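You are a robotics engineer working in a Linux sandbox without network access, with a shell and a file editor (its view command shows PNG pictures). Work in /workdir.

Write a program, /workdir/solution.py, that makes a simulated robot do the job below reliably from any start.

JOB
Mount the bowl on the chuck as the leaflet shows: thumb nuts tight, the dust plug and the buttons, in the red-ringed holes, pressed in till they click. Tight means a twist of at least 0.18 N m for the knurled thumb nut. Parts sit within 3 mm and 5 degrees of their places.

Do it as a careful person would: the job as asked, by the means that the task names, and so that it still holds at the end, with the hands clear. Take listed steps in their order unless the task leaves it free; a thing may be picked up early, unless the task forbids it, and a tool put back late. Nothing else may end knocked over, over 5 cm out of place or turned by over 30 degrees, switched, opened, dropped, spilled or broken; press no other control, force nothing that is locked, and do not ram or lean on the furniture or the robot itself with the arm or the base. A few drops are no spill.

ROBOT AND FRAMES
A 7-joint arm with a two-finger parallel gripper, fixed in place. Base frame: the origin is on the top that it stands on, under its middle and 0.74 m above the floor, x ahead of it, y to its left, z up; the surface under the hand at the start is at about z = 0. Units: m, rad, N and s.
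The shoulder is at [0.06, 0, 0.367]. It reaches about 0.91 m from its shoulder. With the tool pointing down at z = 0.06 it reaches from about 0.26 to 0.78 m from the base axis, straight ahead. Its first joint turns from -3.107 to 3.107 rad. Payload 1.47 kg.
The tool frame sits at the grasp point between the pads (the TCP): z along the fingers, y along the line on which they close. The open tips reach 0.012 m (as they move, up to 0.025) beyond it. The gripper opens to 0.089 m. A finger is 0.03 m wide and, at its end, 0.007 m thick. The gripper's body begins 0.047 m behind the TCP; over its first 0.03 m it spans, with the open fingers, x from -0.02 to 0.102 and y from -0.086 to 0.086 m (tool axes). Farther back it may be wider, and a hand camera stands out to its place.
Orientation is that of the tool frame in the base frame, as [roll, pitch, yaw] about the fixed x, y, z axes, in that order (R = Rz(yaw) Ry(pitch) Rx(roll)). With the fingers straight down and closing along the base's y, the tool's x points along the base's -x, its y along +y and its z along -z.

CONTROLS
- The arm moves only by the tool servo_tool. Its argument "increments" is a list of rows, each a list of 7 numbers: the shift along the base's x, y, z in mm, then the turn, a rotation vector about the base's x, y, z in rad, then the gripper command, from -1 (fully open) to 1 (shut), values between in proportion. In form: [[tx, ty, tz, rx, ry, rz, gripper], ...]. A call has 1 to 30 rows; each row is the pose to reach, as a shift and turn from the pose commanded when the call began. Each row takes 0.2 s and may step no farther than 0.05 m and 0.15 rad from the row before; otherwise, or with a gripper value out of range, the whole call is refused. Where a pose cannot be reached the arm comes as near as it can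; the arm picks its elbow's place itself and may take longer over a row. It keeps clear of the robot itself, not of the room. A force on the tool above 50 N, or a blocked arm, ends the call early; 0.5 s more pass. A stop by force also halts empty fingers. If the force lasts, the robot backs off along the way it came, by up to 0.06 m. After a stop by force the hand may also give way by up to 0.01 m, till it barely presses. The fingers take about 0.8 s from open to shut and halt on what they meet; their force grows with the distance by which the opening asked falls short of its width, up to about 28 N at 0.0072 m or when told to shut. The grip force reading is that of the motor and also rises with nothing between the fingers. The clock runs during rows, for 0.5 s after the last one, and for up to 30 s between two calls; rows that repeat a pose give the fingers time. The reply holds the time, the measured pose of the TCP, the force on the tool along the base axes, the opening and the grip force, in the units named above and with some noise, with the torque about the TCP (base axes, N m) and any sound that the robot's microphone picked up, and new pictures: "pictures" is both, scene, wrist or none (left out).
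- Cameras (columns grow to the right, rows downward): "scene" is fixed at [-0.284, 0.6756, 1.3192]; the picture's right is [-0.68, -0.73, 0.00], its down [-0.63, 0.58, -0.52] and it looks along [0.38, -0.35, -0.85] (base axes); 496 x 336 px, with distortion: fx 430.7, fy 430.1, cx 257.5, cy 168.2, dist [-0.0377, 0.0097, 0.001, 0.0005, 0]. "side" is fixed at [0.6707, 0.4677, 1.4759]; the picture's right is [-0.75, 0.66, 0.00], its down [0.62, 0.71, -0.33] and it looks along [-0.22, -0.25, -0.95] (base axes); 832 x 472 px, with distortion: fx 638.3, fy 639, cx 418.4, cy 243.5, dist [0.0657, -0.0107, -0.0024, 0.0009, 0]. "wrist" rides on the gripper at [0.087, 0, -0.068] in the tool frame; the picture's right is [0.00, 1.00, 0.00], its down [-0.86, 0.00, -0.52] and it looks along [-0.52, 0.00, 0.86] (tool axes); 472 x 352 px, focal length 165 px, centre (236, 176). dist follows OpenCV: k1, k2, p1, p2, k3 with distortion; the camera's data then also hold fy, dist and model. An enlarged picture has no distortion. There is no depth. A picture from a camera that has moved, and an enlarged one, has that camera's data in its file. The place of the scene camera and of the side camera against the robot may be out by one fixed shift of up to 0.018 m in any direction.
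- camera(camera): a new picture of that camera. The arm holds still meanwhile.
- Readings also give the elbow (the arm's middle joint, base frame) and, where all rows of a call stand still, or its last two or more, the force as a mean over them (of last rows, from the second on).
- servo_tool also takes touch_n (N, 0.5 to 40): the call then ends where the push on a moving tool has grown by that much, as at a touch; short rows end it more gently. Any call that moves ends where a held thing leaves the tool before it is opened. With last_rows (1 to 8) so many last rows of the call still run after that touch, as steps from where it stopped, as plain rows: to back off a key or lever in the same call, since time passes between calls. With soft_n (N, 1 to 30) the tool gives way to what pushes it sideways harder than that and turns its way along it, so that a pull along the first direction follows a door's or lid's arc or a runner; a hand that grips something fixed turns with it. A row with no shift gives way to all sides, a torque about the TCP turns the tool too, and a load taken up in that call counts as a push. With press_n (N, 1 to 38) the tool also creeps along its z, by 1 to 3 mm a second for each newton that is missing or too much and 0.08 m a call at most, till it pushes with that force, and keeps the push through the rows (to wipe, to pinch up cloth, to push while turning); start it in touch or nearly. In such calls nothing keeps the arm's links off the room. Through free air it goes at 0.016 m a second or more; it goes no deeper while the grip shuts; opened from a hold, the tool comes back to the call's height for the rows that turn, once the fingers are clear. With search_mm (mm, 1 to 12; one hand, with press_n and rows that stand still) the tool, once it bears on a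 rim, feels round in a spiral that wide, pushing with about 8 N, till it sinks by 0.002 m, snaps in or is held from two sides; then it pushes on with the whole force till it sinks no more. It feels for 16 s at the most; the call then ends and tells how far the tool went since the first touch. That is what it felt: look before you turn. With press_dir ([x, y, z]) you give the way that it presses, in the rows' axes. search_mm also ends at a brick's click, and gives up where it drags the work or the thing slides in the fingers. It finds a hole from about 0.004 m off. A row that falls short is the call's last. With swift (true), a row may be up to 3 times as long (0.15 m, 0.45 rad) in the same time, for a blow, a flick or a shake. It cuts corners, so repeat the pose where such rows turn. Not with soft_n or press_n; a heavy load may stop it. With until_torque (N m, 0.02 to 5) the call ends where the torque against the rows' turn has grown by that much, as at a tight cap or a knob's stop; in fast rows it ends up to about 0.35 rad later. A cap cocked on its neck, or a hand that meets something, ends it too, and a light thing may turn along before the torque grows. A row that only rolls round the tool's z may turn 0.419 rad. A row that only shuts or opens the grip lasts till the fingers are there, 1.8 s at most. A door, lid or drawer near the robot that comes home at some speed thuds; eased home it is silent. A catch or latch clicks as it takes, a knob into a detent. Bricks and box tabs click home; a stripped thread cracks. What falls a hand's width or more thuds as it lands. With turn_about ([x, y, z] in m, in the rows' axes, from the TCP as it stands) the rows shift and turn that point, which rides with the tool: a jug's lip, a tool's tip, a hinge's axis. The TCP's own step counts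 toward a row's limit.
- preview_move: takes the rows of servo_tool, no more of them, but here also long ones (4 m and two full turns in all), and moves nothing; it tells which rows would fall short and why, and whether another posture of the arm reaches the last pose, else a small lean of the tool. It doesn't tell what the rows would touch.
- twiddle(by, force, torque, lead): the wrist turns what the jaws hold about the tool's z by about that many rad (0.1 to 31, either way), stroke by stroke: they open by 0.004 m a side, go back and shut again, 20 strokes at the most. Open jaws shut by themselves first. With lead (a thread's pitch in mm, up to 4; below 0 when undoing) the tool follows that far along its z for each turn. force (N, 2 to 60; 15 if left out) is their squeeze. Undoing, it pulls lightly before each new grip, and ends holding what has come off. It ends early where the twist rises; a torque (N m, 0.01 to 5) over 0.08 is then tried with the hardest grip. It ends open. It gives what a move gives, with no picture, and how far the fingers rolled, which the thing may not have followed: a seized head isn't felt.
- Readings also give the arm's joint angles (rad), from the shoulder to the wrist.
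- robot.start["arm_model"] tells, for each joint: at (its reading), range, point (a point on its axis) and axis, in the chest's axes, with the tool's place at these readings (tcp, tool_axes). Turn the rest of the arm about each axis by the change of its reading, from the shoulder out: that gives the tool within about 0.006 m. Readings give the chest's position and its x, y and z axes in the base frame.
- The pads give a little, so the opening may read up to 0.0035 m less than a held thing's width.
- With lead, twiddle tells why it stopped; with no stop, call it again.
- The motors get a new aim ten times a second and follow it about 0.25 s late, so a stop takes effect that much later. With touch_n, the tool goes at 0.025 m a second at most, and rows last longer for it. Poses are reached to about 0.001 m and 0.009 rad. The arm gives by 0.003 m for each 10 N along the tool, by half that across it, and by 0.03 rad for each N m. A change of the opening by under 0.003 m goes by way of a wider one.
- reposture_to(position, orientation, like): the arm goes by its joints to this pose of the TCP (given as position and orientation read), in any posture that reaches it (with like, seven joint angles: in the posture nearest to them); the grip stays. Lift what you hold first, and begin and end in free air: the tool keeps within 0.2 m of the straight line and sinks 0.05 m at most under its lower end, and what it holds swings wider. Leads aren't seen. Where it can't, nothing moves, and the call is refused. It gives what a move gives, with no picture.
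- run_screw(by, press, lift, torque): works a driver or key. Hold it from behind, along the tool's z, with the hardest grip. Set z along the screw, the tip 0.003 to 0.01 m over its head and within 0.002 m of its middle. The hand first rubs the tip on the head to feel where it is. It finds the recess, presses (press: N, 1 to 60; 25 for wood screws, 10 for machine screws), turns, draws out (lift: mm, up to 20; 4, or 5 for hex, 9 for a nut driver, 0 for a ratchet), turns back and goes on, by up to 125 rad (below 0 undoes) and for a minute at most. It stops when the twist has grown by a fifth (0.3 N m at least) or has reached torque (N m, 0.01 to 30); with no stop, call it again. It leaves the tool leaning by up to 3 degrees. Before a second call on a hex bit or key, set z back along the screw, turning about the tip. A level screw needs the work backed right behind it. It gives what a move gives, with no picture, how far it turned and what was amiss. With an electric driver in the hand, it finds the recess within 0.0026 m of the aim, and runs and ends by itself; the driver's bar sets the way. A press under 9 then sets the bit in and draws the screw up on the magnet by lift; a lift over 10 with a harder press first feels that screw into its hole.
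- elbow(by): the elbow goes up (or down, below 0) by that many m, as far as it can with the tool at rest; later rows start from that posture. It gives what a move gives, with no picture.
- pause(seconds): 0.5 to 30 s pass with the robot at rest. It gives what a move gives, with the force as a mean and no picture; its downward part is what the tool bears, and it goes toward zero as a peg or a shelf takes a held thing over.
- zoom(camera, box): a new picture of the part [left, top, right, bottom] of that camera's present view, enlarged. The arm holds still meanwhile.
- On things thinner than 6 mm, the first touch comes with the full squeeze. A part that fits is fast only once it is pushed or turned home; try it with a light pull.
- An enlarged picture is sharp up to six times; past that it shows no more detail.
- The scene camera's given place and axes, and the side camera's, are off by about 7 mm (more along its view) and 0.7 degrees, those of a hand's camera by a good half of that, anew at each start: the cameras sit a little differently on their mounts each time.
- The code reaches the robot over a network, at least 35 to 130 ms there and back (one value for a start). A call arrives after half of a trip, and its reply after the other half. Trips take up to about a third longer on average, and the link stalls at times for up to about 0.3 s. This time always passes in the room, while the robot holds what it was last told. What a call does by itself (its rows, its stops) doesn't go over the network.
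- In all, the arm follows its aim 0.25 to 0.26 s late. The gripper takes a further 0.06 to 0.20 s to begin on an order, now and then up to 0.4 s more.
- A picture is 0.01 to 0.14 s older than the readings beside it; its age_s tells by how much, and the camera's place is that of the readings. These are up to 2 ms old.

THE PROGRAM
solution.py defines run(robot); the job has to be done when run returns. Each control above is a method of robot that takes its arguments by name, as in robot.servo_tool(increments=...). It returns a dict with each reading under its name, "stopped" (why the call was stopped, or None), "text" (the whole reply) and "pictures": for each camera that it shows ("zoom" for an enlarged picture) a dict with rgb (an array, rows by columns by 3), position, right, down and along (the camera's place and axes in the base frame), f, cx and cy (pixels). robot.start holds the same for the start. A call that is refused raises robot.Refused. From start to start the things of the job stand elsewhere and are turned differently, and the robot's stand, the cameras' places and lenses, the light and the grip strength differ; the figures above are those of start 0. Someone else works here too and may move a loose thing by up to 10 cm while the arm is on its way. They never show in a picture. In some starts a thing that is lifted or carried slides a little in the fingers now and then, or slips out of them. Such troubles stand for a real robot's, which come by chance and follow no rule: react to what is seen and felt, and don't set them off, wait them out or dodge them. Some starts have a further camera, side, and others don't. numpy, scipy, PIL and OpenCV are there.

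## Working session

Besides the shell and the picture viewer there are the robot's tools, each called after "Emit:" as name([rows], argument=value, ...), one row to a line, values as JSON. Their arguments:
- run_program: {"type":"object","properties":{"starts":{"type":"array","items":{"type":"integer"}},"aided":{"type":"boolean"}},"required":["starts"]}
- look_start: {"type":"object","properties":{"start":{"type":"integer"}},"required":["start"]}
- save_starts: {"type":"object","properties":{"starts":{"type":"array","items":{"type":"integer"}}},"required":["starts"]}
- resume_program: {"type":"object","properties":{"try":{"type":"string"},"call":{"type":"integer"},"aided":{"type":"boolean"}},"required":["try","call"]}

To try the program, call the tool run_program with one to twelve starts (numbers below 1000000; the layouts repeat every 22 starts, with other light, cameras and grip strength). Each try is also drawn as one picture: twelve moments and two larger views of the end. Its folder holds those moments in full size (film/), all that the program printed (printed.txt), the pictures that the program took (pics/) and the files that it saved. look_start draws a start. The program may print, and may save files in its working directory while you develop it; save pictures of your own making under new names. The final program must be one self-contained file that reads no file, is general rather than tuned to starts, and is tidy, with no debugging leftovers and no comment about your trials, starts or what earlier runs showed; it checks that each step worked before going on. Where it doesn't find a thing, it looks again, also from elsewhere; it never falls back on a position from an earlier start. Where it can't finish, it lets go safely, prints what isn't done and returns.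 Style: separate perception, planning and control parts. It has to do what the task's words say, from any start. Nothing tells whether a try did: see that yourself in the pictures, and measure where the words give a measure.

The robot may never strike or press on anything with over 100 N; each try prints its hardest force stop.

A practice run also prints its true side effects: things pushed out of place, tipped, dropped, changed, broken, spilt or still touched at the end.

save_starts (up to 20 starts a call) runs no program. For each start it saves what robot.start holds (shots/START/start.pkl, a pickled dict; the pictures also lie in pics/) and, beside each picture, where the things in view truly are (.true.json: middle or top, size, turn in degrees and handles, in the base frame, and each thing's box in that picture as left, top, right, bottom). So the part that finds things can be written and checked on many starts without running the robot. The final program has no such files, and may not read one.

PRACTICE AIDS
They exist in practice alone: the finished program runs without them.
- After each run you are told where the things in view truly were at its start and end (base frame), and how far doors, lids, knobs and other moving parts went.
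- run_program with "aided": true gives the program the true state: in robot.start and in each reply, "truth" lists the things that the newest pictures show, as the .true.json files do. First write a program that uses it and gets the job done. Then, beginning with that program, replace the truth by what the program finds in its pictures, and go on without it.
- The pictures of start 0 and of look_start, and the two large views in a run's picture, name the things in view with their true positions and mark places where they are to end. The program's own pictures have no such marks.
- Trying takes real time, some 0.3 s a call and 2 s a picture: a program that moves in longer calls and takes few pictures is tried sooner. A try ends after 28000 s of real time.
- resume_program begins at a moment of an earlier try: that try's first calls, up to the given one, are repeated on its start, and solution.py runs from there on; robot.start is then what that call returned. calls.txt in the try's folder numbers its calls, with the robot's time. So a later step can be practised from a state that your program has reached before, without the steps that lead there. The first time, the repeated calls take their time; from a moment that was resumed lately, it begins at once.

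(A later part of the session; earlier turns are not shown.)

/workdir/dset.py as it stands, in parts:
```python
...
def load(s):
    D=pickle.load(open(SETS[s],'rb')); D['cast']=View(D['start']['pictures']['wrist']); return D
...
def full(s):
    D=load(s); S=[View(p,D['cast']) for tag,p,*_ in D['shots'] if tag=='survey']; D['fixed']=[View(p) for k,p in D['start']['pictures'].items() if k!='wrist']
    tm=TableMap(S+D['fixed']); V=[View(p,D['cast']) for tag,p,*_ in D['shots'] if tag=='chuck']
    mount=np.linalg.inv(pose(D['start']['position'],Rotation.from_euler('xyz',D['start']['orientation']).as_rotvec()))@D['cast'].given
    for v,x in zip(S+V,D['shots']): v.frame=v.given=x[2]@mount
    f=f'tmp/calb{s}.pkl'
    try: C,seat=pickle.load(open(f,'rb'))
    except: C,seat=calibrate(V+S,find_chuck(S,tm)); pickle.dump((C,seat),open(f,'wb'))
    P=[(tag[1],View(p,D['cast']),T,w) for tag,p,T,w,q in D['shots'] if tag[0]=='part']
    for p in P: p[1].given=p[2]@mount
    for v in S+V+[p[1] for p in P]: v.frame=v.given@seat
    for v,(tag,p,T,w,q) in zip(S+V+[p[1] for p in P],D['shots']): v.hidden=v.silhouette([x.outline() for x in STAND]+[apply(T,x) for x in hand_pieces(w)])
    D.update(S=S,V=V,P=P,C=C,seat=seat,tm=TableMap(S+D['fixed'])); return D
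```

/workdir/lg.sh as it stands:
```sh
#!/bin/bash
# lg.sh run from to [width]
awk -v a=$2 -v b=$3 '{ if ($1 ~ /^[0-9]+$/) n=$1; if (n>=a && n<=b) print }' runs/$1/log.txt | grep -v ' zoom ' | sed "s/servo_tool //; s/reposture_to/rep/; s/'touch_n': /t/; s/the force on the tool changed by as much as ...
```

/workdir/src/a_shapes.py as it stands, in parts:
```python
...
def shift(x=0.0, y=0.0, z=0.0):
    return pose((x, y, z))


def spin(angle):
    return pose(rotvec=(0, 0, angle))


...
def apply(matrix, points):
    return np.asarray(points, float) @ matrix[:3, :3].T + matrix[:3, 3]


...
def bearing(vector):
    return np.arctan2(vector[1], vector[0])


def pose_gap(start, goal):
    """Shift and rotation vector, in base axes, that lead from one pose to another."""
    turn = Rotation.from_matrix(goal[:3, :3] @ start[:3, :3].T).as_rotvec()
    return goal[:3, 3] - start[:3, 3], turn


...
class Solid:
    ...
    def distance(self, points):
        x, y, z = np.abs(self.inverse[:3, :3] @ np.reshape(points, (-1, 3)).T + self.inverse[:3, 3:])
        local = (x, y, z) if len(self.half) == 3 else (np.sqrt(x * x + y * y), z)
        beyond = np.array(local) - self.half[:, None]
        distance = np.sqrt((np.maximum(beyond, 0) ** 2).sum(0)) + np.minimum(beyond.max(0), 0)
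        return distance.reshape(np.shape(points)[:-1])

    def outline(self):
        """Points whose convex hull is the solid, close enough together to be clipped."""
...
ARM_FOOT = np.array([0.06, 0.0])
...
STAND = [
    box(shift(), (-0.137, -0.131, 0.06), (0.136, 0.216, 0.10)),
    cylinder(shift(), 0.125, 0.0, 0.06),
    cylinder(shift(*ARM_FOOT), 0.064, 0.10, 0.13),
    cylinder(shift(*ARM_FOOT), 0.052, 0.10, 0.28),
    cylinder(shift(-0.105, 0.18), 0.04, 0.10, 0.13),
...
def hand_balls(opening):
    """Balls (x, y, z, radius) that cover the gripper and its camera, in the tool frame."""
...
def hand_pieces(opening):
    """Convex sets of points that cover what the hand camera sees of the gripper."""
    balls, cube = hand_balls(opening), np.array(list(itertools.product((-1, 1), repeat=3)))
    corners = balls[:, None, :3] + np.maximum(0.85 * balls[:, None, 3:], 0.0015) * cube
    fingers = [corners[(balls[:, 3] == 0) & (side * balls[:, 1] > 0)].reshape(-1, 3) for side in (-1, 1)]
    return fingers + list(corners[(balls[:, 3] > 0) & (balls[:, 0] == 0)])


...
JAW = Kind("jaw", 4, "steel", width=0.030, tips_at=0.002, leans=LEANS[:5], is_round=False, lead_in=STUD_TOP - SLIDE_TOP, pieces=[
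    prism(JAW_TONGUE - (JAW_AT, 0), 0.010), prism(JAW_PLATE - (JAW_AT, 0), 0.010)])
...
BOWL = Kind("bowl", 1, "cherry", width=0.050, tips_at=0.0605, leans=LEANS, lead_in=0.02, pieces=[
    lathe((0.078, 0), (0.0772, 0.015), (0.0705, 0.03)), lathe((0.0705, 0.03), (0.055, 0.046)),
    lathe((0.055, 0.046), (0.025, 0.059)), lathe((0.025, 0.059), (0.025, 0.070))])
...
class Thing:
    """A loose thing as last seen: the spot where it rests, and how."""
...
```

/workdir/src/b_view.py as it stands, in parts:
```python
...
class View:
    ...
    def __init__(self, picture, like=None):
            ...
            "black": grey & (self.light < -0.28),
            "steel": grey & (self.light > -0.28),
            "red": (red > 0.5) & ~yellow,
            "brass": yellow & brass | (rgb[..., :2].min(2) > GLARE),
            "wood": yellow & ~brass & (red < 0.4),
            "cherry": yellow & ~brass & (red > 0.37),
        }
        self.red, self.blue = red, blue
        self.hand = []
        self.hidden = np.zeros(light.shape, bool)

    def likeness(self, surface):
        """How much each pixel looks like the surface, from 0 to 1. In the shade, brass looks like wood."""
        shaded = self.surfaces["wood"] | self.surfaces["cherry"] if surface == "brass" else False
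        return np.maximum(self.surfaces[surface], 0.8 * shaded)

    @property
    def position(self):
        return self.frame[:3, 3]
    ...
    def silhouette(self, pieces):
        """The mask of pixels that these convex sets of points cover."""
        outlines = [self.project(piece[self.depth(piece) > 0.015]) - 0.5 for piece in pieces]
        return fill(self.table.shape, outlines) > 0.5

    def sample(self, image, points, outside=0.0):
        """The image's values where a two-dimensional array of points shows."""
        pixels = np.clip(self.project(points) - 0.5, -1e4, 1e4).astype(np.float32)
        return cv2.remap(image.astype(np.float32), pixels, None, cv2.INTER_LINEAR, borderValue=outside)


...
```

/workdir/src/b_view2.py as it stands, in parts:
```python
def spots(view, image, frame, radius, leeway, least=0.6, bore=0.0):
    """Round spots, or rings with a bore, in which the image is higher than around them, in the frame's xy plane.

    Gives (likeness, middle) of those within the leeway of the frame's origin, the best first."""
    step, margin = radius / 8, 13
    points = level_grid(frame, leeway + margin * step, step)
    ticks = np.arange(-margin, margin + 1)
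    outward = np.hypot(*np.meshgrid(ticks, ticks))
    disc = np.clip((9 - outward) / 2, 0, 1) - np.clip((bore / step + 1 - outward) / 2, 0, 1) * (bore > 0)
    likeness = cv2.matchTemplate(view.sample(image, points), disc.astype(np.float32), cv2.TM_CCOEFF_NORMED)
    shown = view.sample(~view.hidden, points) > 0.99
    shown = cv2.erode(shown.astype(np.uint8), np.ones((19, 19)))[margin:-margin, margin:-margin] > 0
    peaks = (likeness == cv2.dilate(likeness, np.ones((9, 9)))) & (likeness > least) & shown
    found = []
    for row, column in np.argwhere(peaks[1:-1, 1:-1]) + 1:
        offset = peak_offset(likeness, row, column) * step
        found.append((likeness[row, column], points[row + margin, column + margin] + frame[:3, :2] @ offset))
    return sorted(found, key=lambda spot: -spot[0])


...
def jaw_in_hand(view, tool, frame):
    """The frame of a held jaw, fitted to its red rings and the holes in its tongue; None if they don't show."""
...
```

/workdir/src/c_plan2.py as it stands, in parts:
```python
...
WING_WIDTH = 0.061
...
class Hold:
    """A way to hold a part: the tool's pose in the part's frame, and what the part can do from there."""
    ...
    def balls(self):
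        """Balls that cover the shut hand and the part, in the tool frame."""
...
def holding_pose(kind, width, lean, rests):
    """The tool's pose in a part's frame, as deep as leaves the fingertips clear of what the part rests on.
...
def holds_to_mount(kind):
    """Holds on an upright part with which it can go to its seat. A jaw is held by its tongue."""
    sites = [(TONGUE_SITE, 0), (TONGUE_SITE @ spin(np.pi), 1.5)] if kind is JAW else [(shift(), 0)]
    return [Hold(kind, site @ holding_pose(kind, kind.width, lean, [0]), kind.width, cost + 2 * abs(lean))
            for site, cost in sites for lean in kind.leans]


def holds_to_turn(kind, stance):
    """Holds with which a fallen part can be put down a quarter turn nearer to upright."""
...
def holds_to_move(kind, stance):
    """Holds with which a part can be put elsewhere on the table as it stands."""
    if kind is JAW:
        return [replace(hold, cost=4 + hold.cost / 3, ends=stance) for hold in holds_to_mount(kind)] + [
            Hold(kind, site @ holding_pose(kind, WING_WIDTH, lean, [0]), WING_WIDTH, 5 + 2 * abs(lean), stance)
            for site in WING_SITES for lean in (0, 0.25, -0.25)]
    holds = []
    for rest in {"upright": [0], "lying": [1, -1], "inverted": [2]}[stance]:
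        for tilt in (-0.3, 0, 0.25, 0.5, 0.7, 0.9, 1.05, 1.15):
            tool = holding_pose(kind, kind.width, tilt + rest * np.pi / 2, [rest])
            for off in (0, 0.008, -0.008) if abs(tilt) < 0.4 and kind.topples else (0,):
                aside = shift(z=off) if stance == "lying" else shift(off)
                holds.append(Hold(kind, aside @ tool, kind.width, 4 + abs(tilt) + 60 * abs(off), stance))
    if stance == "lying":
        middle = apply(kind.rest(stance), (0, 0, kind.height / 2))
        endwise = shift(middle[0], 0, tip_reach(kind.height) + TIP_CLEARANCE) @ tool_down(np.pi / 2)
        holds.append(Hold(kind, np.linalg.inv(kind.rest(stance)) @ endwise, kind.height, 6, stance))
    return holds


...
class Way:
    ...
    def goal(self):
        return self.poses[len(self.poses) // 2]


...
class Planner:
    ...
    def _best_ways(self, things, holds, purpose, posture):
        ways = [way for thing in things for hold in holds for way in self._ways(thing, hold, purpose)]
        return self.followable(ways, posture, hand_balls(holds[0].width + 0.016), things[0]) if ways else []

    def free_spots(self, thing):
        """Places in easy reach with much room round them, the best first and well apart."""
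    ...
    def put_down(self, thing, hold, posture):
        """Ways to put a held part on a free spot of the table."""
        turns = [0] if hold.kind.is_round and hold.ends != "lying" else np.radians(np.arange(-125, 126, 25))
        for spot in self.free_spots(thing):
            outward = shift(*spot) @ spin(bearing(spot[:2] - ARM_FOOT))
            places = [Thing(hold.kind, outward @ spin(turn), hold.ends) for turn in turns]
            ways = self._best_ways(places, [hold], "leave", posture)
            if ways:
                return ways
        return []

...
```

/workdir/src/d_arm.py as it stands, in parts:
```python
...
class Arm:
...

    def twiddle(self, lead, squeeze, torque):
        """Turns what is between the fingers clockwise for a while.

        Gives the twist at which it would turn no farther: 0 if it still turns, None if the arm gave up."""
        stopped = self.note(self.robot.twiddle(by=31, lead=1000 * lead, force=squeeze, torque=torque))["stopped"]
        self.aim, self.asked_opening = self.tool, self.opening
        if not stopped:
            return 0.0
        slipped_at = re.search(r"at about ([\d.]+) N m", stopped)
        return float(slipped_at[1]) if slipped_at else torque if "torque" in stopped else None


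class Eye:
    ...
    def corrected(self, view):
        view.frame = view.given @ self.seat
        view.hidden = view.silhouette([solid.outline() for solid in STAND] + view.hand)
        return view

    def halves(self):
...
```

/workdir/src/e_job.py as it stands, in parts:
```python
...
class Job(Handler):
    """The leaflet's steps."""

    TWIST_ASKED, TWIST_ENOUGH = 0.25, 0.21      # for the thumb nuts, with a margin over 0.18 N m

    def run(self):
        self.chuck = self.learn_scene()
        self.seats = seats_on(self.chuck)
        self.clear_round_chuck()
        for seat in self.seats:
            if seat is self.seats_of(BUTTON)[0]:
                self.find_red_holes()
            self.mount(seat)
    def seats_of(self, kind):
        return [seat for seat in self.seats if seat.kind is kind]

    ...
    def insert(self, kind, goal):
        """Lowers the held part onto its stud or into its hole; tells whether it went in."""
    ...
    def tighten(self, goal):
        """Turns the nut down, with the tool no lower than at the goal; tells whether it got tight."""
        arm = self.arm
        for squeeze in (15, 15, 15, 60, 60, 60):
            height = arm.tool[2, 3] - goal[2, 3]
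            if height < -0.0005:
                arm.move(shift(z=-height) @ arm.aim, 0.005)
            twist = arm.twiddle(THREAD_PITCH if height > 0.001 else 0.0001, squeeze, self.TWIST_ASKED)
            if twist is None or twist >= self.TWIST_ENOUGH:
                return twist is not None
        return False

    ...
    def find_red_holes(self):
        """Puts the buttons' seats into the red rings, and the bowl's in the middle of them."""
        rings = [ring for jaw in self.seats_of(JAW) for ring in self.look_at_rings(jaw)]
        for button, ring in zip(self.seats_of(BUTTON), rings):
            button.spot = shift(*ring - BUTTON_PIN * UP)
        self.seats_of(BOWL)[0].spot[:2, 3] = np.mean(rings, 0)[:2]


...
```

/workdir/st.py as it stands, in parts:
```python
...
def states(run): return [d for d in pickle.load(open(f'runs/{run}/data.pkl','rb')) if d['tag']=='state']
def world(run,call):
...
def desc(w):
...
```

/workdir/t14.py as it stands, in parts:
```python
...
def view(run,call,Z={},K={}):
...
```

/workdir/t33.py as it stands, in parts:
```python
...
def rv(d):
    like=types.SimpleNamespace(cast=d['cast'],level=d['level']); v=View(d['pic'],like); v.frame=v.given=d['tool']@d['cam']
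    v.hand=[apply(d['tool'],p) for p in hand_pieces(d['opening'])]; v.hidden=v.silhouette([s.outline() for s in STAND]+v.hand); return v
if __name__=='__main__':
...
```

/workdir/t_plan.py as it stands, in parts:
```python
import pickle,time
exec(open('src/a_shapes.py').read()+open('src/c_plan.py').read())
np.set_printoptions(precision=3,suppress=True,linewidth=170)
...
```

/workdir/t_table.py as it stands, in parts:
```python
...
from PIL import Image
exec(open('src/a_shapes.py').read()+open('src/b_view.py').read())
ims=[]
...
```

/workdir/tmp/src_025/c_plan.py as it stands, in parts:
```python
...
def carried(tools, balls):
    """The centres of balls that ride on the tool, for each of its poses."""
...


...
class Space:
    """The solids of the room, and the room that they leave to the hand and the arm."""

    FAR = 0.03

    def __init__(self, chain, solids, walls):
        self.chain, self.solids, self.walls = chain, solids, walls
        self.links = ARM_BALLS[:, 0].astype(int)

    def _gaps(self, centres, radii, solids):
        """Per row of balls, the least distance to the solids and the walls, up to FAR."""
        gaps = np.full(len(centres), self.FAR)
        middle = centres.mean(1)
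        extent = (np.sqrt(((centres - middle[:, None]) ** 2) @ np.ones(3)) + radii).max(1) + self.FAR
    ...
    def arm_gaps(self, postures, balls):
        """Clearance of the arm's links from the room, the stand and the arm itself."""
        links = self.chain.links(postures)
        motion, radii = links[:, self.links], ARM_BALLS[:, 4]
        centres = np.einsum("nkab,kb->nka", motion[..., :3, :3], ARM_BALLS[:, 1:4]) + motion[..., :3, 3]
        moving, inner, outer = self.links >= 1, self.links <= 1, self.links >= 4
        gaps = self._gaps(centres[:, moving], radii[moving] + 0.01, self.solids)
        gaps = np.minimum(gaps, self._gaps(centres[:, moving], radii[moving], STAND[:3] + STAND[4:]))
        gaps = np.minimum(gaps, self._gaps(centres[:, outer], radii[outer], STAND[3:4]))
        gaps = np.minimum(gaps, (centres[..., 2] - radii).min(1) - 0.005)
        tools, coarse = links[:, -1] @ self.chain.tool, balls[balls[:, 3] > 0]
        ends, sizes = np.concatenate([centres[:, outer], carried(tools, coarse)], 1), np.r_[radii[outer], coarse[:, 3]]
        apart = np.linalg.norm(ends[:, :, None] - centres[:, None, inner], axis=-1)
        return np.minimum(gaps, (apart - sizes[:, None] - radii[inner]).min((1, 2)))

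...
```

```bash
cd /workdir && for r in 032_start12 032_start11 027_start1 027_start5 027_start8 027_start10; do echo $r; n=$(grep -B1 "== fit bowl" runs/$r/log.txt | head -1 | cut -d' ' -f1); ./lg.sh $r $n $((n+12)) 230 | grep -v "rep \|== \|joints"; done; tail -3 runs/032_start12/printed.txt
```

```text
032_start12
749 2124s (6,[0.0,0.0,60.5],1.0) -> [0.6572,-0.0263,0.1843] F [-0.7,-0.5,-1.2] w 49.2 g26  
   way: ends seated cost 0.7 tilt -0.00 open 16 goal [0.254  0.2132 0.1807]
752 2130s (4,[0.0,0.0,-19.5],1.0,{t4}) -> [0.2545,0.2135,0.2091] F [-1.1,-0.3,-2.1] w 49.2 g26  
753 2133s (30,[0.0,0.0,-29.1],1.0,{t3}) -> [0.2545,0.2143,0.1977] F [-0.4,0.1,-1.8] w 49.2 g26 row 14: the force on the tool changed by as much as was asked; t 
754 2151s (5,[0.0,0.0,0.0],1.0,{'press_n': 8,'search_mm': 4}) -> [0.2501,0.2143,0.1777] F [0.08,-1.16,6.12] w 49.2 g26  {'the tool went since the first touch': [-0.0044,-0.0005,-0.0028]}
   insert bowl True calls 3 off [-3.9  1.1 -3. ]
755 2153s (1,[0.0,0.0,0.0],-0.48) -> [0.2501,0.2141,0.1776] F [0.2,0.14,0.36] w 66.0 g0  
756 2155s (7,[0.0,0.0,48.0],-0.48) -> [0.2495,0.2166,0.2226] F [0.1,0.0,0.3] w 66.0 g0  
!! not seen bowl
759 2158s (1,[0.0,0.0,0.0],-1.0) -> [0.2955,0.1432,0.283] F [0.17,0.01,-0.1] w 88.8 g0  
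!! not seen bowl
032_start11
726 2962s (6,[0.0,0.0,60.5],1.0) -> [0.6484,0.1253,0.1833] F [0.1,0.6,-1.6] w 49.6 g22  
   way: ends seated cost 0.6 tilt -0.00 open 16 goal [0.2552 0.2119 0.1814]
729 2966s (4,[0.0,0.0,-19.5],1.0,{t4}) -> [0.2554,0.2122,0.2091] F [0.2,-0.3,-1.5] w 49.6 g21  
730 2973s (30,[0.0,0.0,-29.1],1.0,{t3}) -> [0.2553,0.2119,0.1813] F [-0.2,-0.3,-0.5] w 49.6 g22 row 30: the force on the tool changed by as much as was asked; t 
   insert bowl True calls 2 off [ 0.1 -0.  -0.1]
731 2974s (1,[0.0,0.0,0.0],-0.48) -> [0.2553,0.2118,0.1813] F [-0.07,-0.34,-0.07] w 65.4 g0  
732 2976s (6,[0.0,0.0,45.1],-0.48) -> [0.2553,0.2116,0.2274] F [0.6,0.3,-0.2] w 65.4 g0  
!! done
734 2977s (4,[0.0,0.0,72.6],-0.48) -> [0.255,0.2121,0.2997] F [-0.1,-0.8,1.1] w 65.4 g0  
027_start1
549 1558s (6,[0.0,0.0,60.5],1.0) -> [0.4326,-0.3407,0.184] F [-0.1,-0.5,-2.0] w 49.4 g28  
   way: ends seated cost 0.5 tilt -0.00 open 16 goal [ 0.3298 -0.0798  0.1815]
551 1561s (4,[0.0,-0.0,-19.5],1.0,{t4}) -> [0.3299,-0.0795,0.2098] F [-1.0,0.2,-1.5] w 49.4 g28  
552 1568s (30,[0.0,0.0,-29.1],1.0,{t3}) -> [0.3299,-0.0796,0.1815] F [-0.7,0.9,0.3] w 49.4 g28 row 30: the force on the tool changed by as much as was asked; t 
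   insert bowl True calls 2 off [0.1 0.2 0. ]
553 1570s (1,[0.0,0.0,0.0],-0.48) -> [0.3299,-0.0796,0.1814] F [-0.04,0.15,0.38] w 66.0 g0  
554 1571s (6,[0.0,0.0,45.0],-0.48) -> [0.3302,-0.0794,0.2258] F [0.0,0.5,-0.5] w 66.0 g0  
!! done
556 1573s (4,[0.0,0.0,74.2],-0.48) -> [0.3296,-0.08,0.3004] F [-0.9,-0.3,-0.1] w 66.0 g0  
027_start5
592 1603s (6,[0.0,0.0,60.5],1.0) -> [0.4193,-0.3701,0.1833] F [-0.8,0.6,-2.0] w 49.7 g28  
   way: ends seated cost 0.7 tilt -0.00 open 16 goal [ 0.33   -0.0302  0.1815]
594 1608s (4,[0.0,-0.0,-19.5],1.0,{t4}) -> [0.3305,-0.0307,0.2088] F [0.1,0.4,-2.6] w 49.7 g28  
595 1611s (30,[0.0,0.0,-29.1],1.0,{t3}) -> [0.3307,-0.0311,0.1995] F [-0.4,-0.5,-0.8] w 49.7 g28 row 13: the force on the tool changed by as much as was asked; t 
596 1614s (5,[0.0,0.0,0.0],1.0,{'press_n': 8,'search_mm': 4}) -> [0.3306,-0.0316,0.1809] F [-1.14,0.05,3.11] w 49.7 g28 row 5: it sank and bears again,or is held from two sides; the c {'the tool went since the first touch': [-0.00
   insert bowl True calls 3 off [ 0.6 -1.4 -0.6]
597 1615s (1,[0.0,0.0,0.0],-0.48) -> [0.3306,-0.0316,0.1808] F [0.09,-0.14,0.07] w 66.4 g0  
598 1617s (6,[0.0,0.0,45.6],-0.48) -> [0.33,-0.0318,0.2276] F [-0.1,-0.3,0.1] w 66.4 g0  
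!! done
600 1619s (4,[0.0,0.0,72.4],-0.48) -> [0.331,-0.0304,0.2993] F [0.3,-0.7,-0.9] w 66.4 g0  
027_start8
623 1920s (6,[0.0,0.0,60.5],1.0) -> [0.4697,-0.4895,0.1838] F [-0.2,-0.6,-1.3] w 49.2 g27  
   way: ends seated cost 0.8 tilt -0.00 open 16 goal [ 0.3301 -0.0803  0.182 ]
625 1924s (4,[0.0,-0.0,-19.5],1.0,{t4}) -> [0.3295,-0.0798,0.2099] F [0.6,-0.4,-1.1] w 49.2 g28  
626 1931s (30,[0.0,0.0,-29.1],1.0,{t3}) -> [0.33,-0.0803,0.1817] F [1.5,0.1,-0.1] w 49.2 g28  
627 1932s (3,[0.0,0.0,-2.9],1.0,{t3}) -> [0.3299,-0.0804,0.1817] F [0.9,-0.5,0.1] w 49.2 g28 row 2: the force on the tool changed by as much as was asked; th 
   insert bowl True calls 3 off [-0.2 -0.1 -0.3]
628 1933s (1,[0.0,0.0,0.0],-0.48) -> [0.3299,-0.0804,0.1816] F [-0.01,-0.1,0.16] w 65.9 g0  
629 1935s (6,[0.0,0.0,45.3],-0.48) -> [0.3313,-0.0808,0.2278] F [-0.1,0.2,0.0] w 65.9 g0  
!! done
631 1936s (4,[0.0,0.0,72.2],-0.48) -> [0.3309,-0.0793,0.299] F [0.0,-0.5,-0.5] w 65.9 g0  
027_start10
733 1934s (6,[0.0,0.0,60.5],1.0) -> [0.5306,0.5047,0.1836] F [-1.3,0.1,-1.6] w 49.7 g28  
   way: ends seated cost 0.6 tilt 0.00 open 16 goal [0.2306 0.3302 0.1807]
735 1938s (4,[0.0,0.0,-19.5],1.0,{t4}) -> [0.2306,0.3296,0.2079] F [0.1,0.4,-1.8] w 49.7 g28  
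736 1945s (30,[0.0,0.0,-29.1],1.0,{t3}) -> [0.2309,0.3304,0.1808] F [0.7,-0.1,0.6] w 49.7 g28 row 30: the force on the tool changed by as much as was asked; t 
   insert bowl True calls 2 off [0.3 0.2 0.1]
737 1946s (1,[0.0,0.0,0.0],-0.48) -> [0.2309,0.3304,0.1807] F [-0.26,-0.1,-0.04] w 66.6 g0  
738 1948s (6,[0.0,0.0,44.9],-0.48) -> [0.2306,0.3298,0.2266] F [0.5,-0.2,-1.1] w 66.6 g0  
!! done
740 1949s (4,[0.0,0.0,73.4],-0.48) -> [0.2317,0.3297,0.3001] F [-0.5,0.1,0.4] w 66.6 g0  
[764] setback: the bowl is not on its seat bowl upright [ 0.6583 -0.0271]
[871] STUCK no further bowl was found ['bowl (1)']
calls 872 real 3369s cpu 152s
```

```bash
cd /workdir && cat > t37.py <<'EOF'
from st import *
print([(d['call'],len(d['mounted'])) for d in states('032_start16')])
sc,pl,seats,C=world('032_start16',2000)
seat=seats[len(sc.mounted)]; print(C[:2,3],seat.kind.name,seat.spot[:2,3])
ws=pl.seat(seat,holds_to_mount(JAW),Q); seen=set()
for w in ws:
    if w.hold in seen: continue
    seen.add(w.hold); b=w.hold.balls(); c=carried(w.goal[None],b)[0]
    print(desc(w),'col gaps',[round(1e3*(s.distance(c)-b[:,3])[:len(hand_balls(.03))].min()) for s in STAND[:4]])
EOF
python t37.py; grep -n "short" runs/032_start16/log.txt | head -3 | cut -c1-300; cat devself.py | head -40; cat t28.py
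```

```text
[(113, 0), (137, 1), (168, 2), (197, 3)]
[ 0.2798 -0.03  ] jaw [ 0.2108 -0.03  ]
ends seated cost 2.0 tilt 0.20 head -180 open 16 at [ 0.2416 -0.03    0.1173] q [-0.3 -0.6  0.2  3.   0.1  0.9  2.9] col gaps [86, 104, 75, 41]
ends seated cost 2.2 tilt 0.35 head -180 open 16 at [ 0.244  -0.03    0.1184] q [-0.8 -0.6  0.8  2.9  0.4  1.1  2.7] col gaps [85, 105, 92, 59]
ends seated cost 2.2 tilt 0.00 head -180 open 16 at [ 0.2383 -0.03    0.1148] q [ 1.2 -0.4 -1.   2.8  2.5 -0.7  0.7] col gaps [71, 103, 51, 20]
ends seated cost 3.0 tilt -0.35 head 0 open 16 at [ 0.244  -0.03    0.1184] q [-0.1 -0.4  0.   2.9 -0.   1.  -0.1] col gaps [85, 105, 98, 108]
ends seated cost 3.3 tilt -0.20 head 0 open 16 at [ 0.2416 -0.03    0.1173] q [-0.1 -0.6  0.   3.  -0.   0.9 -0.1] col gaps [86, 104, 98, 91]
ends seated cost 3.7 tilt 0.00 head 0 open 16 at [ 0.2383 -0.03    0.1148] q [ 1.1 -0.4 -1.   2.8  2.5 -0.7 -2.5] col gaps [87, 103, 89, 69]
ends seated cost 4.3 tilt -0.20 head -180 open 16 at [ 0.2349 -0.03    0.1173] q [-0.5 -0.4  0.1  2.9 -2.8 -0.5 -0.7] col gaps [54, 96, 31, 4]
ends seated cost 4.4 tilt 0.20 head 0 open 16 at [ 0.2349 -0.03    0.1173] q [-0.6 -0.4  0.2  2.9 -2.8 -0.5  2.4] col gaps [85, 105, 70, 45]
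260:218 preview_move would fall short: row 6, 7, 8, 9, 10, 11, 12, 13, 14 (row 6: the arm would meet the robot's body; short by 0.006 m and 0.0 rad; another posture of the arm reaches the last pose)
263:221 preview_move would fall short: row 6, 7, 8, 9, 10, 11, 12, 13, 14 (row 6: the arm would meet the robot's body; short by 0.006 m and 0.0 rad; another posture of the arm reaches the last pose)
266:224 preview_move would fall short: row 6, 7, 8, 9, 10, 11, 12, 13, 14 (row 6: the arm would meet the robot's body; short by 0.006 m and 0.0 rad; another posture of the arm reaches the last pose)
def main(job):
    job.learn_scene(); arm, pl = job.arm, job.planner; ch = arm.chain; rng = np.random.default_rng(int(abs(arm.tool[0, 3]) * 1e4))
    own = Space(ch, [], []); own.FAR = .06
    def selfgap(q, o): 
        b = hand_balls(o); T = ch.tool_poses(q); return np.minimum(own.hand_gaps(T, b), own.arm_gaps(q, b))
    done = 0
    while done < 45:
        o = rng.choice([.0, .035, .089]); low = rng.random() < .6
        p = np.r_[ARM_FOOT + polar(rng.uniform(.1, .3), rng.uniform(-1.7, 1.9)), rng.uniform(.12, .16) if low else rng.uniform(.14, .35)]
        T = shift(*p) @ tool_down(rng.uniform(-3.2, 3.2), rng.choice([0, 0, -.35, .35, .7, 1.1]))
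        b = hand_balls(o)
        if pl.space(floor=True).hand_gaps(T[None], b)[0] < .025: continue
        ways = [w for w in pl.followable([Way(T[None], 0, opening=o)], arm.posture, b) if .025 < selfgap(w.posture[None], o)[0] < .055]
        if not ways or job.travel(ways[:2]) is None: continue
        done += 1; n = 0; q0 = arm.posture; a = arm.aim
        for _ in range(60):
            m = rng.normal(0, 1, 3); m *= .085 / np.linalg.norm(m); t = rng.normal(0, .25, 3) * (rng.random() < .5)
            if rng.random() < .15: m, t = np.zeros(3), a[:3, 2] * rng.choice([-1.8, 1.8])
            sh = np.arange(1, 31) / 30
            tools = np.array([pose(a[:3, 3] + s * m, s * t) @ shift(*-a[:3, 3]) @ a for s in sh])
            qs, q = [], q0[None]
            for x in tools[2::3]:
                q, ok = ch.solve(x, q); qs.append(q[0])
            if not ok[0] or ch.room_to_limits(np.array(qs)).min() < .03 or selfgap(np.array(qs), o).min() > .012 or tools[-1, 2, 3] < .02: continue
            g = float(np.clip(1 - 2 * o / FULL_OPENING, -1, 1))
            r = arm.robot.preview_move(increments=[[*map(float, 1000 * s * m), *map(float, s * t), g] for s in sh])
            DATA.append(dict(q=q0, tools=tools, o=o, opening=arm.opening, reply={k: v for k, v in r.items() if k not in ('pictures', 'truth')}))
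            n += 1
            if n == 10: break
from dset import *
D=load(0); ch=Chain(D['start']); print(ch.low,ch.high)
def report(q,opening,tag=''):
    T=ch.tool_poses(q); hb=hand_balls(opening); c=carried(T,hb)[0]
    out=[]
    for i,s in enumerate(STAND):
        d=s.distance(c)-hb[:,3]; out.append((d.min(),'hand%s-stand%d'%(np.round(hb[d.argmin()],3),i)))
    L=ch.links(q[None])[0]; ac=np.array([apply(L[int(b[0])],b[1:4]) for b in ARM_BALLS]); r=ARM_BALLS[:,4]; ln=ARM_BALLS[:,0]
    for i,s in enumerate(STAND):
        d=np.where(ln>=(4 if i==3 else 1),s.distance(ac)-r,1); out.append((d.min(),'arm%d(l%d)-stand%d'%(d.argmin(),ln[d.argmin()],i)))
    for j in np.nonzero(ln<=2)[0]:
        d=np.linalg.norm(c-ac[j],axis=1)-hb[:,3]-r[j]; out.append((d.min(),'hand%s-arm%d'%(np.round(hb[d.argmin()],3),j)))
        d=np.where(ln>=4,np.linalg.norm(ac-ac[j],axis=1)-r-r[j],1); out.append((d.min(),'arm%d(l%d)-arm%d'%(d.argmin(),ln[d.argmin()],j)))
    print(tag,np.round(q,2),'; '.join('%.1f %s'%(1e3*d,n) for d,n in sorted(out)[:3]))
if __name__=='__main__':
  for tag,q,p,o in [('6',[1.9,-0.58,-1.62,2.82,2.47,-0.69,-1.92],[0.1674,0.0281,0.0647],.042),('12',[0.95,0.3,-0.99,2.72,-2.76,-0.65,2.73],[0.1639,0.0158,0.0604],.035),('16',[1.15,-0.45,-1.04,2.79,2.52,-0.69,0.66],[0.2383,-0.0304,0.1425],.03),('0',[-1.3,0.79,0.74,2.21,-0.35,1.62,-2.74],[0.16,-0.0602,0.0388],.034)]:
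    q=np.array(q); T=ch.tool_poses(q)[0]; T[:3,3]=p; q2,ok=ch.solve(T,q[None]); report(q,o,tag+' hover'); report(q2[0],o,tag); print(T[:3,:3].T.round(2).tolist())
```

```bash
cd /workdir && awk '/== mount jaw/{n++} n>=3' runs/032_start16/log.txt | grep -E "way|!!|== (take|put|fit)|short|slid" | cut -c1-120 | head -50; diff <(sed -n '/^def holds_to_mount/,/^class Setback/p' runs/032_start16/solution.py) <(sed -n '/^def holds_to_mount/,/^class Setback/p' solution.py)
```

```text
== take jaw upright [0.3902 0.377 ]
   way: ends seated cost 0.2 tilt 0.00 open 16 goal [0.3648 0.3665 0.0268]
== fit jaw upright [ 0.2108 -0.03  ]
   slid jaw [-0.7 -0.  -1.2] pitch 0.7
REFUSED reposture_to it found no way there; nothing moved
REFUSED reposture_to it found no way there; nothing moved
218 preview_move would fall short: row 6, 7, 8, 9, 10, 11, 12, 13, 14 (row 6: the arm would meet the robot's body; short
221 preview_move would fall short: row 6, 7, 8, 9, 10, 11, 12, 13, 14 (row 6: the arm would meet the robot's body; short
224 preview_move would fall short: row 6, 7, 8, 9, 10, 11, 12, 13, 14 (row 6: the arm would meet the robot's body; short
   no way
!! setback: the jaw cannot be brought over its seat jaw upright [0.3902 0.377 ]
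== put_down seated
REFUSED reposture_to it found no way there; nothing moved
REFUSED reposture_to it found no way there; nothing moved
   way: ends upright cost 0.7 tilt -0.01 open 16 goal [0.3151 0.2517 0.0252]
== take jaw upright [0.1397 0.3743]
   way: ends seated cost 1.6 tilt -0.35 open 16 goal [0.1128 0.3938 0.0304]
== fit jaw upright [ 0.2108 -0.03  ]
   slid jaw [-0.7 -0.  -1.1] pitch -0.4
   way: ends seated cost 1.3 tilt -0.34 open 16 goal [ 0.2439 -0.0301  0.1175]
   slid jaw [0. 0. 0.] pitch 0.0
   no way
!! setback: the jaw cannot be brought over its seat jaw upright [0.1397 0.3743]
== put_down seated
   way: ends upright cost 0.7 tilt -0.34 open 16 goal [0.2612 0.4469 0.0295]
== take jaw upright [0.3408 0.2595]
   way: ends seated cost 0.5 tilt 0.00 open 16 goal [0.3145 0.2513 0.0268]
== fit jaw upright [ 0.2108 -0.03  ]
   slid jaw [-0.6  0.  -1.2] pitch -0.6
REFUSED reposture_to it found no way there; nothing moved
REFUSED reposture_to it found no way there; nothing moved
   way: ends seated cost 2.6 tilt 0.01 open 16 goal [ 0.2383 -0.03    0.1139]
   slid jaw [0. 0. 0.] pitch 0.0
   no way
!! setback: the jaw cannot be brought over its seat jaw upright [0.3408 0.2595]
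== put_down seated
REFUSED reposture_to it found no way there; nothing moved
REFUSED reposture_to it found no way there; nothing moved
REFUSED reposture_to it found no way there; nothing moved
REFUSED reposture_to it found no way there; nothing moved
   way: ends upright cost 1.0 tilt 0.01 open 16 goal [0.2745 0.2495 0.0259]
== take jaw upright [0.2599 0.4805]
   way: ends seated cost 1.0 tilt 0.00 open 16 goal [0.2615 0.453  0.0268]
== fit jaw upright [ 0.2108 -0.03  ]
REFUSED reposture_to it found no way there; nothing moved
REFUSED reposture_to it found no way there; nothing moved
REFUSED reposture_to it found no way there; nothing moved
REFUSED reposture_to it found no way there; nothing moved
   way: ends seated cost 2.6 tilt -0.00 open 16 goal [ 0.2383 -0.0301  0.1147]
   slid jaw [0. 0. 0.] pitch 0.0
```

```bash
cd /workdir && python - <<'EOF'
import re
p='src/b_view2.py'; s=open(p).read()
s=s.replace("shown = view.sample(~view.hidden, points) > 0.99","shown = view.sample(~view.behind_hand, points) > 0.99")
open(p,'w').write(s)
p='src/b_view.py'; s=open(p).read()
s=s.replace("""        self.hand = []
        self.hidden = np.zeros(light.shape, bool)
""","""        self.hand = []
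        self.behind_hand = self.hidden = np.zeros(light.shape, bool)

    def place(self, frame):
        \"\"\"Sets the camera's pose, and masks the pixels that the hand or the robot's stand may cover.\"\"\"
        self.frame = frame
        self.behind_hand = self.silhouette(self.hand)
        self.hidden = self.behind_hand | self.silhouette([solid.outline() for solid in STAND])
        return self
""")
open(p,'w').write(s)
p='src/d_arm.py'; s=open(p).read()
s=s.replace("""        view.frame = view.given @ self.seat
        view.hidden = view.silhouette([solid.outline() for solid in STAND] + view.hand)
        return view
""","""        return view.place(view.given @ self.seat)
""")
open(p,'w').write(s)
p='src/c_plan.py'; s=open(p).read()
s=s.replace("""        gaps = np.minimum(gaps, self._gaps(centres[:, outer], radii[outer], STAND[3:4]))
""","")
s=s.replace("""        apart = np.linalg.norm(ends""","""        gaps = np.minimum(gaps, self._gaps(ends, sizes + self.SHYNESS, STAND[3:4]))
        apart = np.linalg.norm(ends""")
s=s.replace("""    FAR = 0.03
""","""    FAR = 0.03
    SHYNESS = 0.012               # the robot keeps this far from its own column
""")
open(p,'w').write(s)
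p='src/c_plan2.py'; s=open(p).read()
s=s.replace("""            Hold(kind, site @ holding_pose(kind, WING_WIDTH, lean, [0]), WING_WIDTH, 5 + 2 * abs(lean), stance)
            for site in WING_SITES for lean in (0, 0.25, -0.25)]""","""            Hold(kind, site @ holding_pose(kind, WING_WIDTH, 0, [0]), WING_WIDTH, 5, stance) for site in WING_SITES]""")
s=s.replace('''        """Ways to put a held part on a free spot of the table."""
        turns = [0] if hold.kind.is_round and hold.ends != "lying" else np.radians(np.arange(-125, 126, 25))
        for spot in self.free_spots(thing):
            outward = shift(*spot) @ spin(bearing(spot[:2] - ARM_FOOT))
            places = [Thing(hold.kind, outward @ spin(turn), hold.ends) for turn in turns]
            ways = self._best_ways(places, [hold], "leave", posture)
''','''        """Ways to put a held part on a free spot of the table, if possible so that it is easy to go on from there."""
        turns = [0] if hold.kind.is_round and hold.ends != "lying" else np.radians(np.arange(-125, 126, 25))
        next_holds = holds_to_turn(hold.kind, hold.ends) or holds_to_mount(hold.kind)[:1]
        for choosy, spot in itertools.product((True, False), self.free_spots(thing)):
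            outward = shift(*spot) @ spin(bearing(spot[:2] - ARM_FOOT))
            places = [Thing(hold.kind, outward @ spin(turn), hold.ends) for turn in turns]
            if choosy:
                easy = {way.thing for way in self._best_ways(places, next_holds, "take", posture) if way.cost < 3}
                places = [place for place in places if place in easy]
            ways = self._best_ways(places, [hold], "leave", posture)
''')
open(p,'w').write(s)
p='src/e_job.py'; s=open(p).read()
s=s.replace("""    TWIST_ASKED, TWIST_ENOUGH = 0.25, 0.21      # for the thumb nuts, with a margin over 0.18 N m
""","""    TWISTS = (0.25, 0.25, 0.25, 0.22, 0.22, 0.21)      # asked of a thumb nut in turn, all with a margin over 0.18 N m
""")
s=s.replace("""        for squeeze in (15, 15, 15, 60, 60, 60):""","""        for asked in self.TWISTS:""")
s=s.replace("""0.0001, squeeze, self.TWIST_ASKED)
            if twist is None or twist >= self.TWIST_ENOUGH:""","""0.0001, asked)
            if twist is None or twist >= min(self.TWISTS):""")
s=s.replace('''        """Puts the buttons' seats into the red rings, and the bowl's in the middle of them."""''','''        """Puts the buttons' seats into the red rings."""''')
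s=s.replace("""        self.seats_of(BOWL)[0].spot[:2, 3] = np.mean(rings, 0)[:2]
""","")
open(p,'w').write(s)
p='src/d_arm.py'; s=open(p).read()
s=s.replace("def twiddle(self, lead, squeeze, torque)","def twiddle(self, lead, torque)").replace(", force=squeeze, torque",", torque")
open(p,'w').write(s)
for p in ('dset.py','t33.py'):
    s=open(p).read()
    s=s.replace("v.hidden=v.silhouette([x.outline() for x in STAND]+[apply(T,x) for x in hand_pieces(w)])","v.hand=[apply(T,x) for x in hand_pieces(w)]; v.place(v.frame)")
    s=s.replace("v.hidden=v.silhouette([s.outline() for s in STAND]+v.hand); return v","return v.place(v.frame)")
    open(p,'w').write(s)
EOF
python - <<'EOF'
import os; os.chdir('/workdir'); import sys; sys.path.insert(0,'.')
from t33 import *
for d in pickle.load(open('runs/032_start16/data.pkl','rb')):
    if d['tag']=='hand' and d['more'][0]=='jaw':
        v=rv(d); fr=d['tool']@np.linalg.inv(d['more'][1]); r=jaw_in_hand(v,d['tool'],fr); print(d['call'],None if r is None else np.round(np.linalg.norm(pose_gap(fr,r)[1]),2),end='; ')
EOF
grep -E "way|!!|== (take|put|fit|make)|short|shove" runs/032_start0/log.txt | tail -12;  grep -E "way|!!|== (take|put|fit|make)|short|shove" runs/032_start11/log.txt | grep -A3 "0.15"| head -20
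```

```text
154 0.02; 158 0.01; 184 0.02; 187 0.0; 213 0.01; 226 0.0; 232 0.0; 257 0.01; 262 0.0; 262 0.0; 265 0.0; 293 0.01; 300 0.0; 300 0.0; 308 0.0; 336 0.01; 345 0.01; 345 0.01; 352 0.01; 380 0.01; 387 0.0; 387 0.0; 395 0.0; 423 0.0; 430 0.0; 430 0.0; 438 0.0; 466 0.0; 473 0.0; 473 0.0; 481 0.0; 509 0.0; 515 0.0; 515 0.0; 518 0.0; 546 0.02; 551 0.02; 551 0.02; 554 0.02; 582 0.02; 586 0.04; 586 0.04; 589 0.04; 617 0.0; 621 0.0; 621 0.0; 624 0.0; 652 0.01; 656 0.0; 656 0.0; 659 0.0; 687 0.0; 696 0.01; 696 0.01; 704 0.01; 732 0.0; 736 0.01; 736 0.01; 739 0.01; 767 0.01; 774 0.0; 774 0.0; 782 0.0; 810 0.02; 819 0.01; 819 0.01; 827 0.01;    no way
== take button upright [ 0.1444 -0.0512]
   no way
!! setback: the button cannot be reached button upright [ 0.1444 -0.0512]
== make_room 
   no way
== take button upright [ 0.1438 -0.0511]
   no way
!! setback: the button cannot be reached button upright [ 0.1438 -0.0511]
== make_room 
   no way
!! STUCK a button could not be mounted ['button (1)', 'bowl (1)']
== take jaw upright [0.1598 0.4143]
   way: ends seated cost 0.5 tilt 0.00 open 16 goal [0.1755 0.4369 0.0268]
== fit jaw upright [0.3032 0.1634]
   way: ends seated cost 0.8 tilt 0.00 open 16 goal [0.2834 0.1827 0.1144]
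--
   way: ends upright cost 4.7 tilt -0.30 open 16 goal [0.1595 0.4413 0.0358]
== take thumb nut upright [0.1596 0.4406]
   way: ends seated cost 0.1 tilt 0.00 open 16 goal [0.1596 0.4406 0.032 ]
== fit thumb nut upright [0.287  0.1797]
   way: ends seated cost 1.3 tilt 0.00 open 16 goal [0.2874 0.1797 0.1298]
   way: ends seated cost 1.3 tilt 0.00 open 16 goal [0.287  0.1797 0.13  ]
--
== take button upright [ 0.1501 -0.0516]
498 preview_move would fall short: row 9, 10 (row 9: the arm would meet the robot's body; short by 0.004 m and 0.0 rad; another posture of the arm reaches the last pose)
501 preview_move would fall short: row 9, 10 (row 9: the arm would meet the robot's body; short by 0.004 m and 0.0 rad; another posture of the arm reaches the last pose)
504 preview_move would fall short: row 9, 10 (row 9: the arm would meet the robot's body; short by 0.004 m and 0.0 rad; another posture of the arm reaches the last pose)
```

```bash
cd /workdir && ./lg.sh 032_start11 495 560 170 | grep -E "way|!!|==|short|shove|measured|rep" | cut -c1-150 | head -50; cat > t38.py <<'EOF'
from st import *
for run,call in (('032_start0',2000),('032_start6',2000)):
    print([(d['call'],len(d['mounted'])) for d in states(run)])
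    sc,pl,seats,C=world(run,call); print(C[:2,3],np.degrees(bearing(C[:,0])))
    for t in sc.things: print('  ',t.kind.name,t.stance,t.spot[:2,3])
EOF
python t38.py
```

```text
495 2600s rep [-0.76 -0.04  0.67  2.73  1.62  0.03 -1.47] -> [0.4133,-0.1071,0.1588] F [-0.3,-0.7,-0.7] w 33.9 g0  
496 2602s rep [-1.21  0.09  0.92  2.55  2.17 -0.52 -2.33] -> [0.313,-0.2238,0.1856] F [-0.7,-0.8,0.6] w 33.9 g0  
497 2603s rep [-1.21  0.35  1.12  2.74  2.6  -0.69 -2.71] -> [0.1651,-0.0509,0.1285] F [-0.1,-0.2,0.0] w 33.9 g0  
498 preview_move would fall short: row 9,10 (row 9: the arm would meet the robot's body; short by 0.004 m and 0.0 rad; another posture of the arm reac
499 2606s rep [ 0.04 -0.49 -0.26  2.45  2.3  -0.98 -2.15] -> [0.2815,-0.2344,0.3848] F [0.2,-0.3,-0.1] w 33.9 g0  
500 2608s rep [ 1.6  -1.26 -1.62  2.89  1.95 -1.36 -1.91] -> [0.165,-0.0512,0.1284] F [-0.9,-0.2,-0.1] w 33.9 g0  
501 preview_move would fall short: row 9,10 (row 9: the arm would meet the robot's body; short by 0.004 m and 0.0 rad; another posture of the arm reac
502 2610s rep [ 1.53 -0.87 -1.48  2.83  2.26 -1.11 -2.19] -> [0.1654,-0.0519,0.1603] F [-0.5,-0.5,-0.1] w 33.9 g0  
503 2611s rep [ 1.64 -0.86 -1.65  2.84  2.14 -1.03 -2.12] -> [0.1654,-0.0516,0.1282] F [0.4,0.3,0.5] w 33.9 g0  
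504 preview_move would fall short: row 9,10 (row 9: the arm would meet the robot's body; short by 0.004 m and 0.0 rad; another posture of the arm reac
505 2612s rep [ 0.85 -0.28 -0.96  2.7   2.84 -0.99 -2.99] -> [0.1652,-0.0516,0.2199] F [-0.7,0.1,-0.9] w 33.9 g0  
506 2614s rep [ 1.86 -0.4  -1.93  2.75  2.54 -0.71 -2.62] -> [0.1651,-0.0517,0.128] F [0.3,-0.5,0.0] w 33.9 g0  
507 preview_move would fall short: row 9,10 (row 9: the arm would meet the robot's body; short by 0.004 m and 0.0 rad; another posture of the arm reac
508 2617s rep [ 1.5  -0.32 -1.64  2.71  1.26 -0.75 -1.4 ] -> [0.4107,-0.2293,0.2217] F [-0.5,0.1,-0.5] w 33.9 g0  
509 2619s rep [ 1.22 -0.16 -1.45  2.65  0.07 -0.74 -0.29] -> [0.5817,-0.1405,0.3931] F [-0.6,-0.5,0.1] w 33.9 g0  
510 2621s rep [ 0.94 -0.   -1.25  2.59 -1.12 -0.73  0.81] -> [0.5498,0.0491,0.3487] F [-0.6,0.6,-0.2] w 33.9 g0  
511 2623s rep [ 0.66  0.15 -1.06  2.53 -2.3  -0.73  1.92] -> [0.3533,0.0297,0.1904] F [0.2,1.1,0.1] w 33.9 g0  
512 2624s rep [ 0.62  0.29 -0.96  2.7  -2.94 -0.61  2.59] -> [0.1649,-0.0518,0.1281] F [-0.1,-0.1,0.5] w 33.9 g0  
513 preview_move would fall short: row 9,10 (row 9: the arm would meet the robot's body; short by 0.004 m and 0.0 rad; another posture of the arm reac
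514 2628s rep [-1.19 -0.58  0.11  2.64 -2.19 -0.8   1.94] -> [0.3475,-0.1507,0.365] F [0.5,-0.3,-0.1] w 33.9 g0  
515 2629s rep [-1.48 -0.64  0.49  2.67 -2.11 -0.89  1.92] -> [0.3513,-0.1146,0.3233] F [0.3,-0.1,0.7] w 33.9 g0  
516 2630s rep [-1.87 -1.43  1.27  2.69 -2.04 -1.5   1.38] -> [0.2688,-0.0179,0.2] F [-0.2,-0.2,0.1] w 33.9 g0  
517 2632s rep [-2.1  -1.61  1.57  2.9  -1.9  -1.5   1.29] -> [0.1649,-0.0516,0.1278] F [0.0,1.2,0.0] w 33.9 g0  
518 preview_move would fall short: row 9,10 (row 9: the arm would meet the robot's body; short by 0.004 m and 0.0 rad; another posture of the arm reac
519 2634s rep [-1.22 -0.72  0.8   2.56 -1.07 -0.41  1.72] -> [0.5543,-0.0539,0.4613] F [-0.5,0.2,0.2] w 33.9 g0  
520 2636s rep [-0.34  0.08  0.04  2.24 -0.22  0.61  2.13] -> [0.54,-0.1681,0.2559] F [0.7,0.0,-0.1] w 33.9 g0  
521 2637s rep [ 0.13  0.1  -0.41  2.49 -0.19  0.94  2.45] -> [0.3428,-0.1225,0.148] F [0.6,-0.5,0.1] w 33.9 g0  
522 2638s rep [ 0.4   0.31 -0.64  2.5  -0.04  1.21  2.6 ] -> [0.2427,-0.0938,0.1322] F [1.0,-0.8,0.1] w 33.9 g0  
523 2640s rep [ 0.6   0.58 -0.86  2.48  0.29  1.38  2.74] -> [0.1939,-0.0628,0.1254] F [-0.6,1.0,0.7] w 33.9 g0  
   way: ends upright cost 6.8 tilt 1.05 open 16 goal [ 0.1606 -0.0544  0.039 ]
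== put_down upright
531 2652s rep [ 0.82  0.21 -1.16  2.49  0.03  1.62  2.95] -> [0.1969,-0.0671,0.2201] F [-0.6,0.9,-0.5] w 18.9 g22  
REFUSED rep it found no way there; nothing moved
532 2655s rep [ 0.59  0.26 -0.85  2.36  0.25  1.57  1.59] -> [0.2686,-0.0218,0.2008] F [-0.8,0.4,0.8] w 18.9 g22  
533 2657s rep [ 0.38  0.33 -0.57  2.24  0.47  1.52  0.22] -> [0.3391,0.036,0.1864] F [-0.7,0.5,-0.3] w 18.9 g21  
REFUSED rep it found no way there; nothing moved
534 2659s rep [ 0.15  0.39 -0.26  2.11  0.68  1.47 -1.14] -> [0.4108,0.1034,0.1893] F [-0.2,0.3,-0.8] w 18.5 g22  
535 2662s rep [-0.06  0.45  0.03  1.99  0.9   1.42 -2.5 ] -> [0.4844,0.1699,0.2197] F [-0.2,0.5,0.0] w 18.5 g22  
536 2663s rep [-0.06  0.64  0.04  1.95  0.93  1.32 -2.62] -> [0.4846,0.1698,0.1397] F [-0.4,-0.9,0.0] w 18.5 g22  
   way: ends upright cost 5.9 tilt 1.05 open 16 goal [0.4843 0.17   0.0392]
== inspect button upright [0.48 0.18]
544 2676s rep [-0.1   0.59  0.08  1.97  0.9   1.33 -2.58] -> [0.4831,0.1704,0.16] F [-0.4,-0.2,-0.7] w 34.4 g0  
545 2678s rep [ 0.11  0.5   0.04  1.99  0.45  1.02 -2.6 ] -> [0.4943,0.1427,0.1271] F [-0.8,0.1,-0.4] w 34.4 g0  
546 2679s rep [ 0.31  0.42 -0.    2.01 -0.    0.72 -2.62] -> [0.5602,0.1624,0.1605] F [-0.3,-0.2,0.2] w 34.4 g0  
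547 2680s rep [ 0.31  0.49 -0.    2.02 -0.    0.63 -2.62] -> [0.5593,0.1629,0.1239] F [0.1,0.1,0.2] w 34.4 g0  
551 2685s rep [ 0.4   0.23 -0.    2.29  0.    0.62 -0.44] -> [0.4788,0.1786,0.1597] F [-0.6,0.0,0.5] w 88.2 g0  
552 2686s rep [ 0.4   0.38 -0.    2.3   0.    0.47 -0.44] -> [0.4796,0.1787,0.1026] F [0.3,0.8,0.3] w 88.2 g0  
   measured upright 0.71 head 0 true tilt 0 err [ 0.3 -0.6 -0.5]
== take button upright [0.4803 0.1794]
556 2691s rep [ 0.4   0.32 -0.    2.3   0.    0.53 -0.38] -> [0.4801,0.1791,0.1243] F [0.1,0.2,-1.1] w 34.6 g0  
[(71, 0), (97, 1), (131, 2), (158, 3), (223, 4), (250, 5), (280, 6), (310, 7), (341, 8), (384, 9), (408, 10), (434, 11), (460, 12), (497, 13), (523, 14), (552, 15), (575, 16)]
[0.3298 0.0699] -0.020482545093336364
   peg board upright [ 0.236  -0.2276]
   bowl upright [ 0.4993 -0.315 ]
   button upright [ 0.1446 -0.051 ]
[(126, 0), (150, 1), (178, 2), (205, 3), (232, 4), (259, 5), (312, 6), (342, 7), (379, 8)]
[0.33 0.17] -0.009833909588971972
   button upright [ 0.0679 -0.2613]
   button upright [ 0.0959 -0.1845]
   button upright [ 0.3095 -0.2991]
   peg board upright [ 0.2549 -0.1287]
   button upright [ 0.358  -0.3239]
   bowl upright [ 0.4075 -0.1728]
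   thumb nut upright [0.1501 0.0325]
   button upright [ 0.5293 -0.1862]
   button inverted [ 0.3462 -0.028 ]
   button upright [ 0.5328 -0.0069]
   button upright [ 0.48 -0.34]
```

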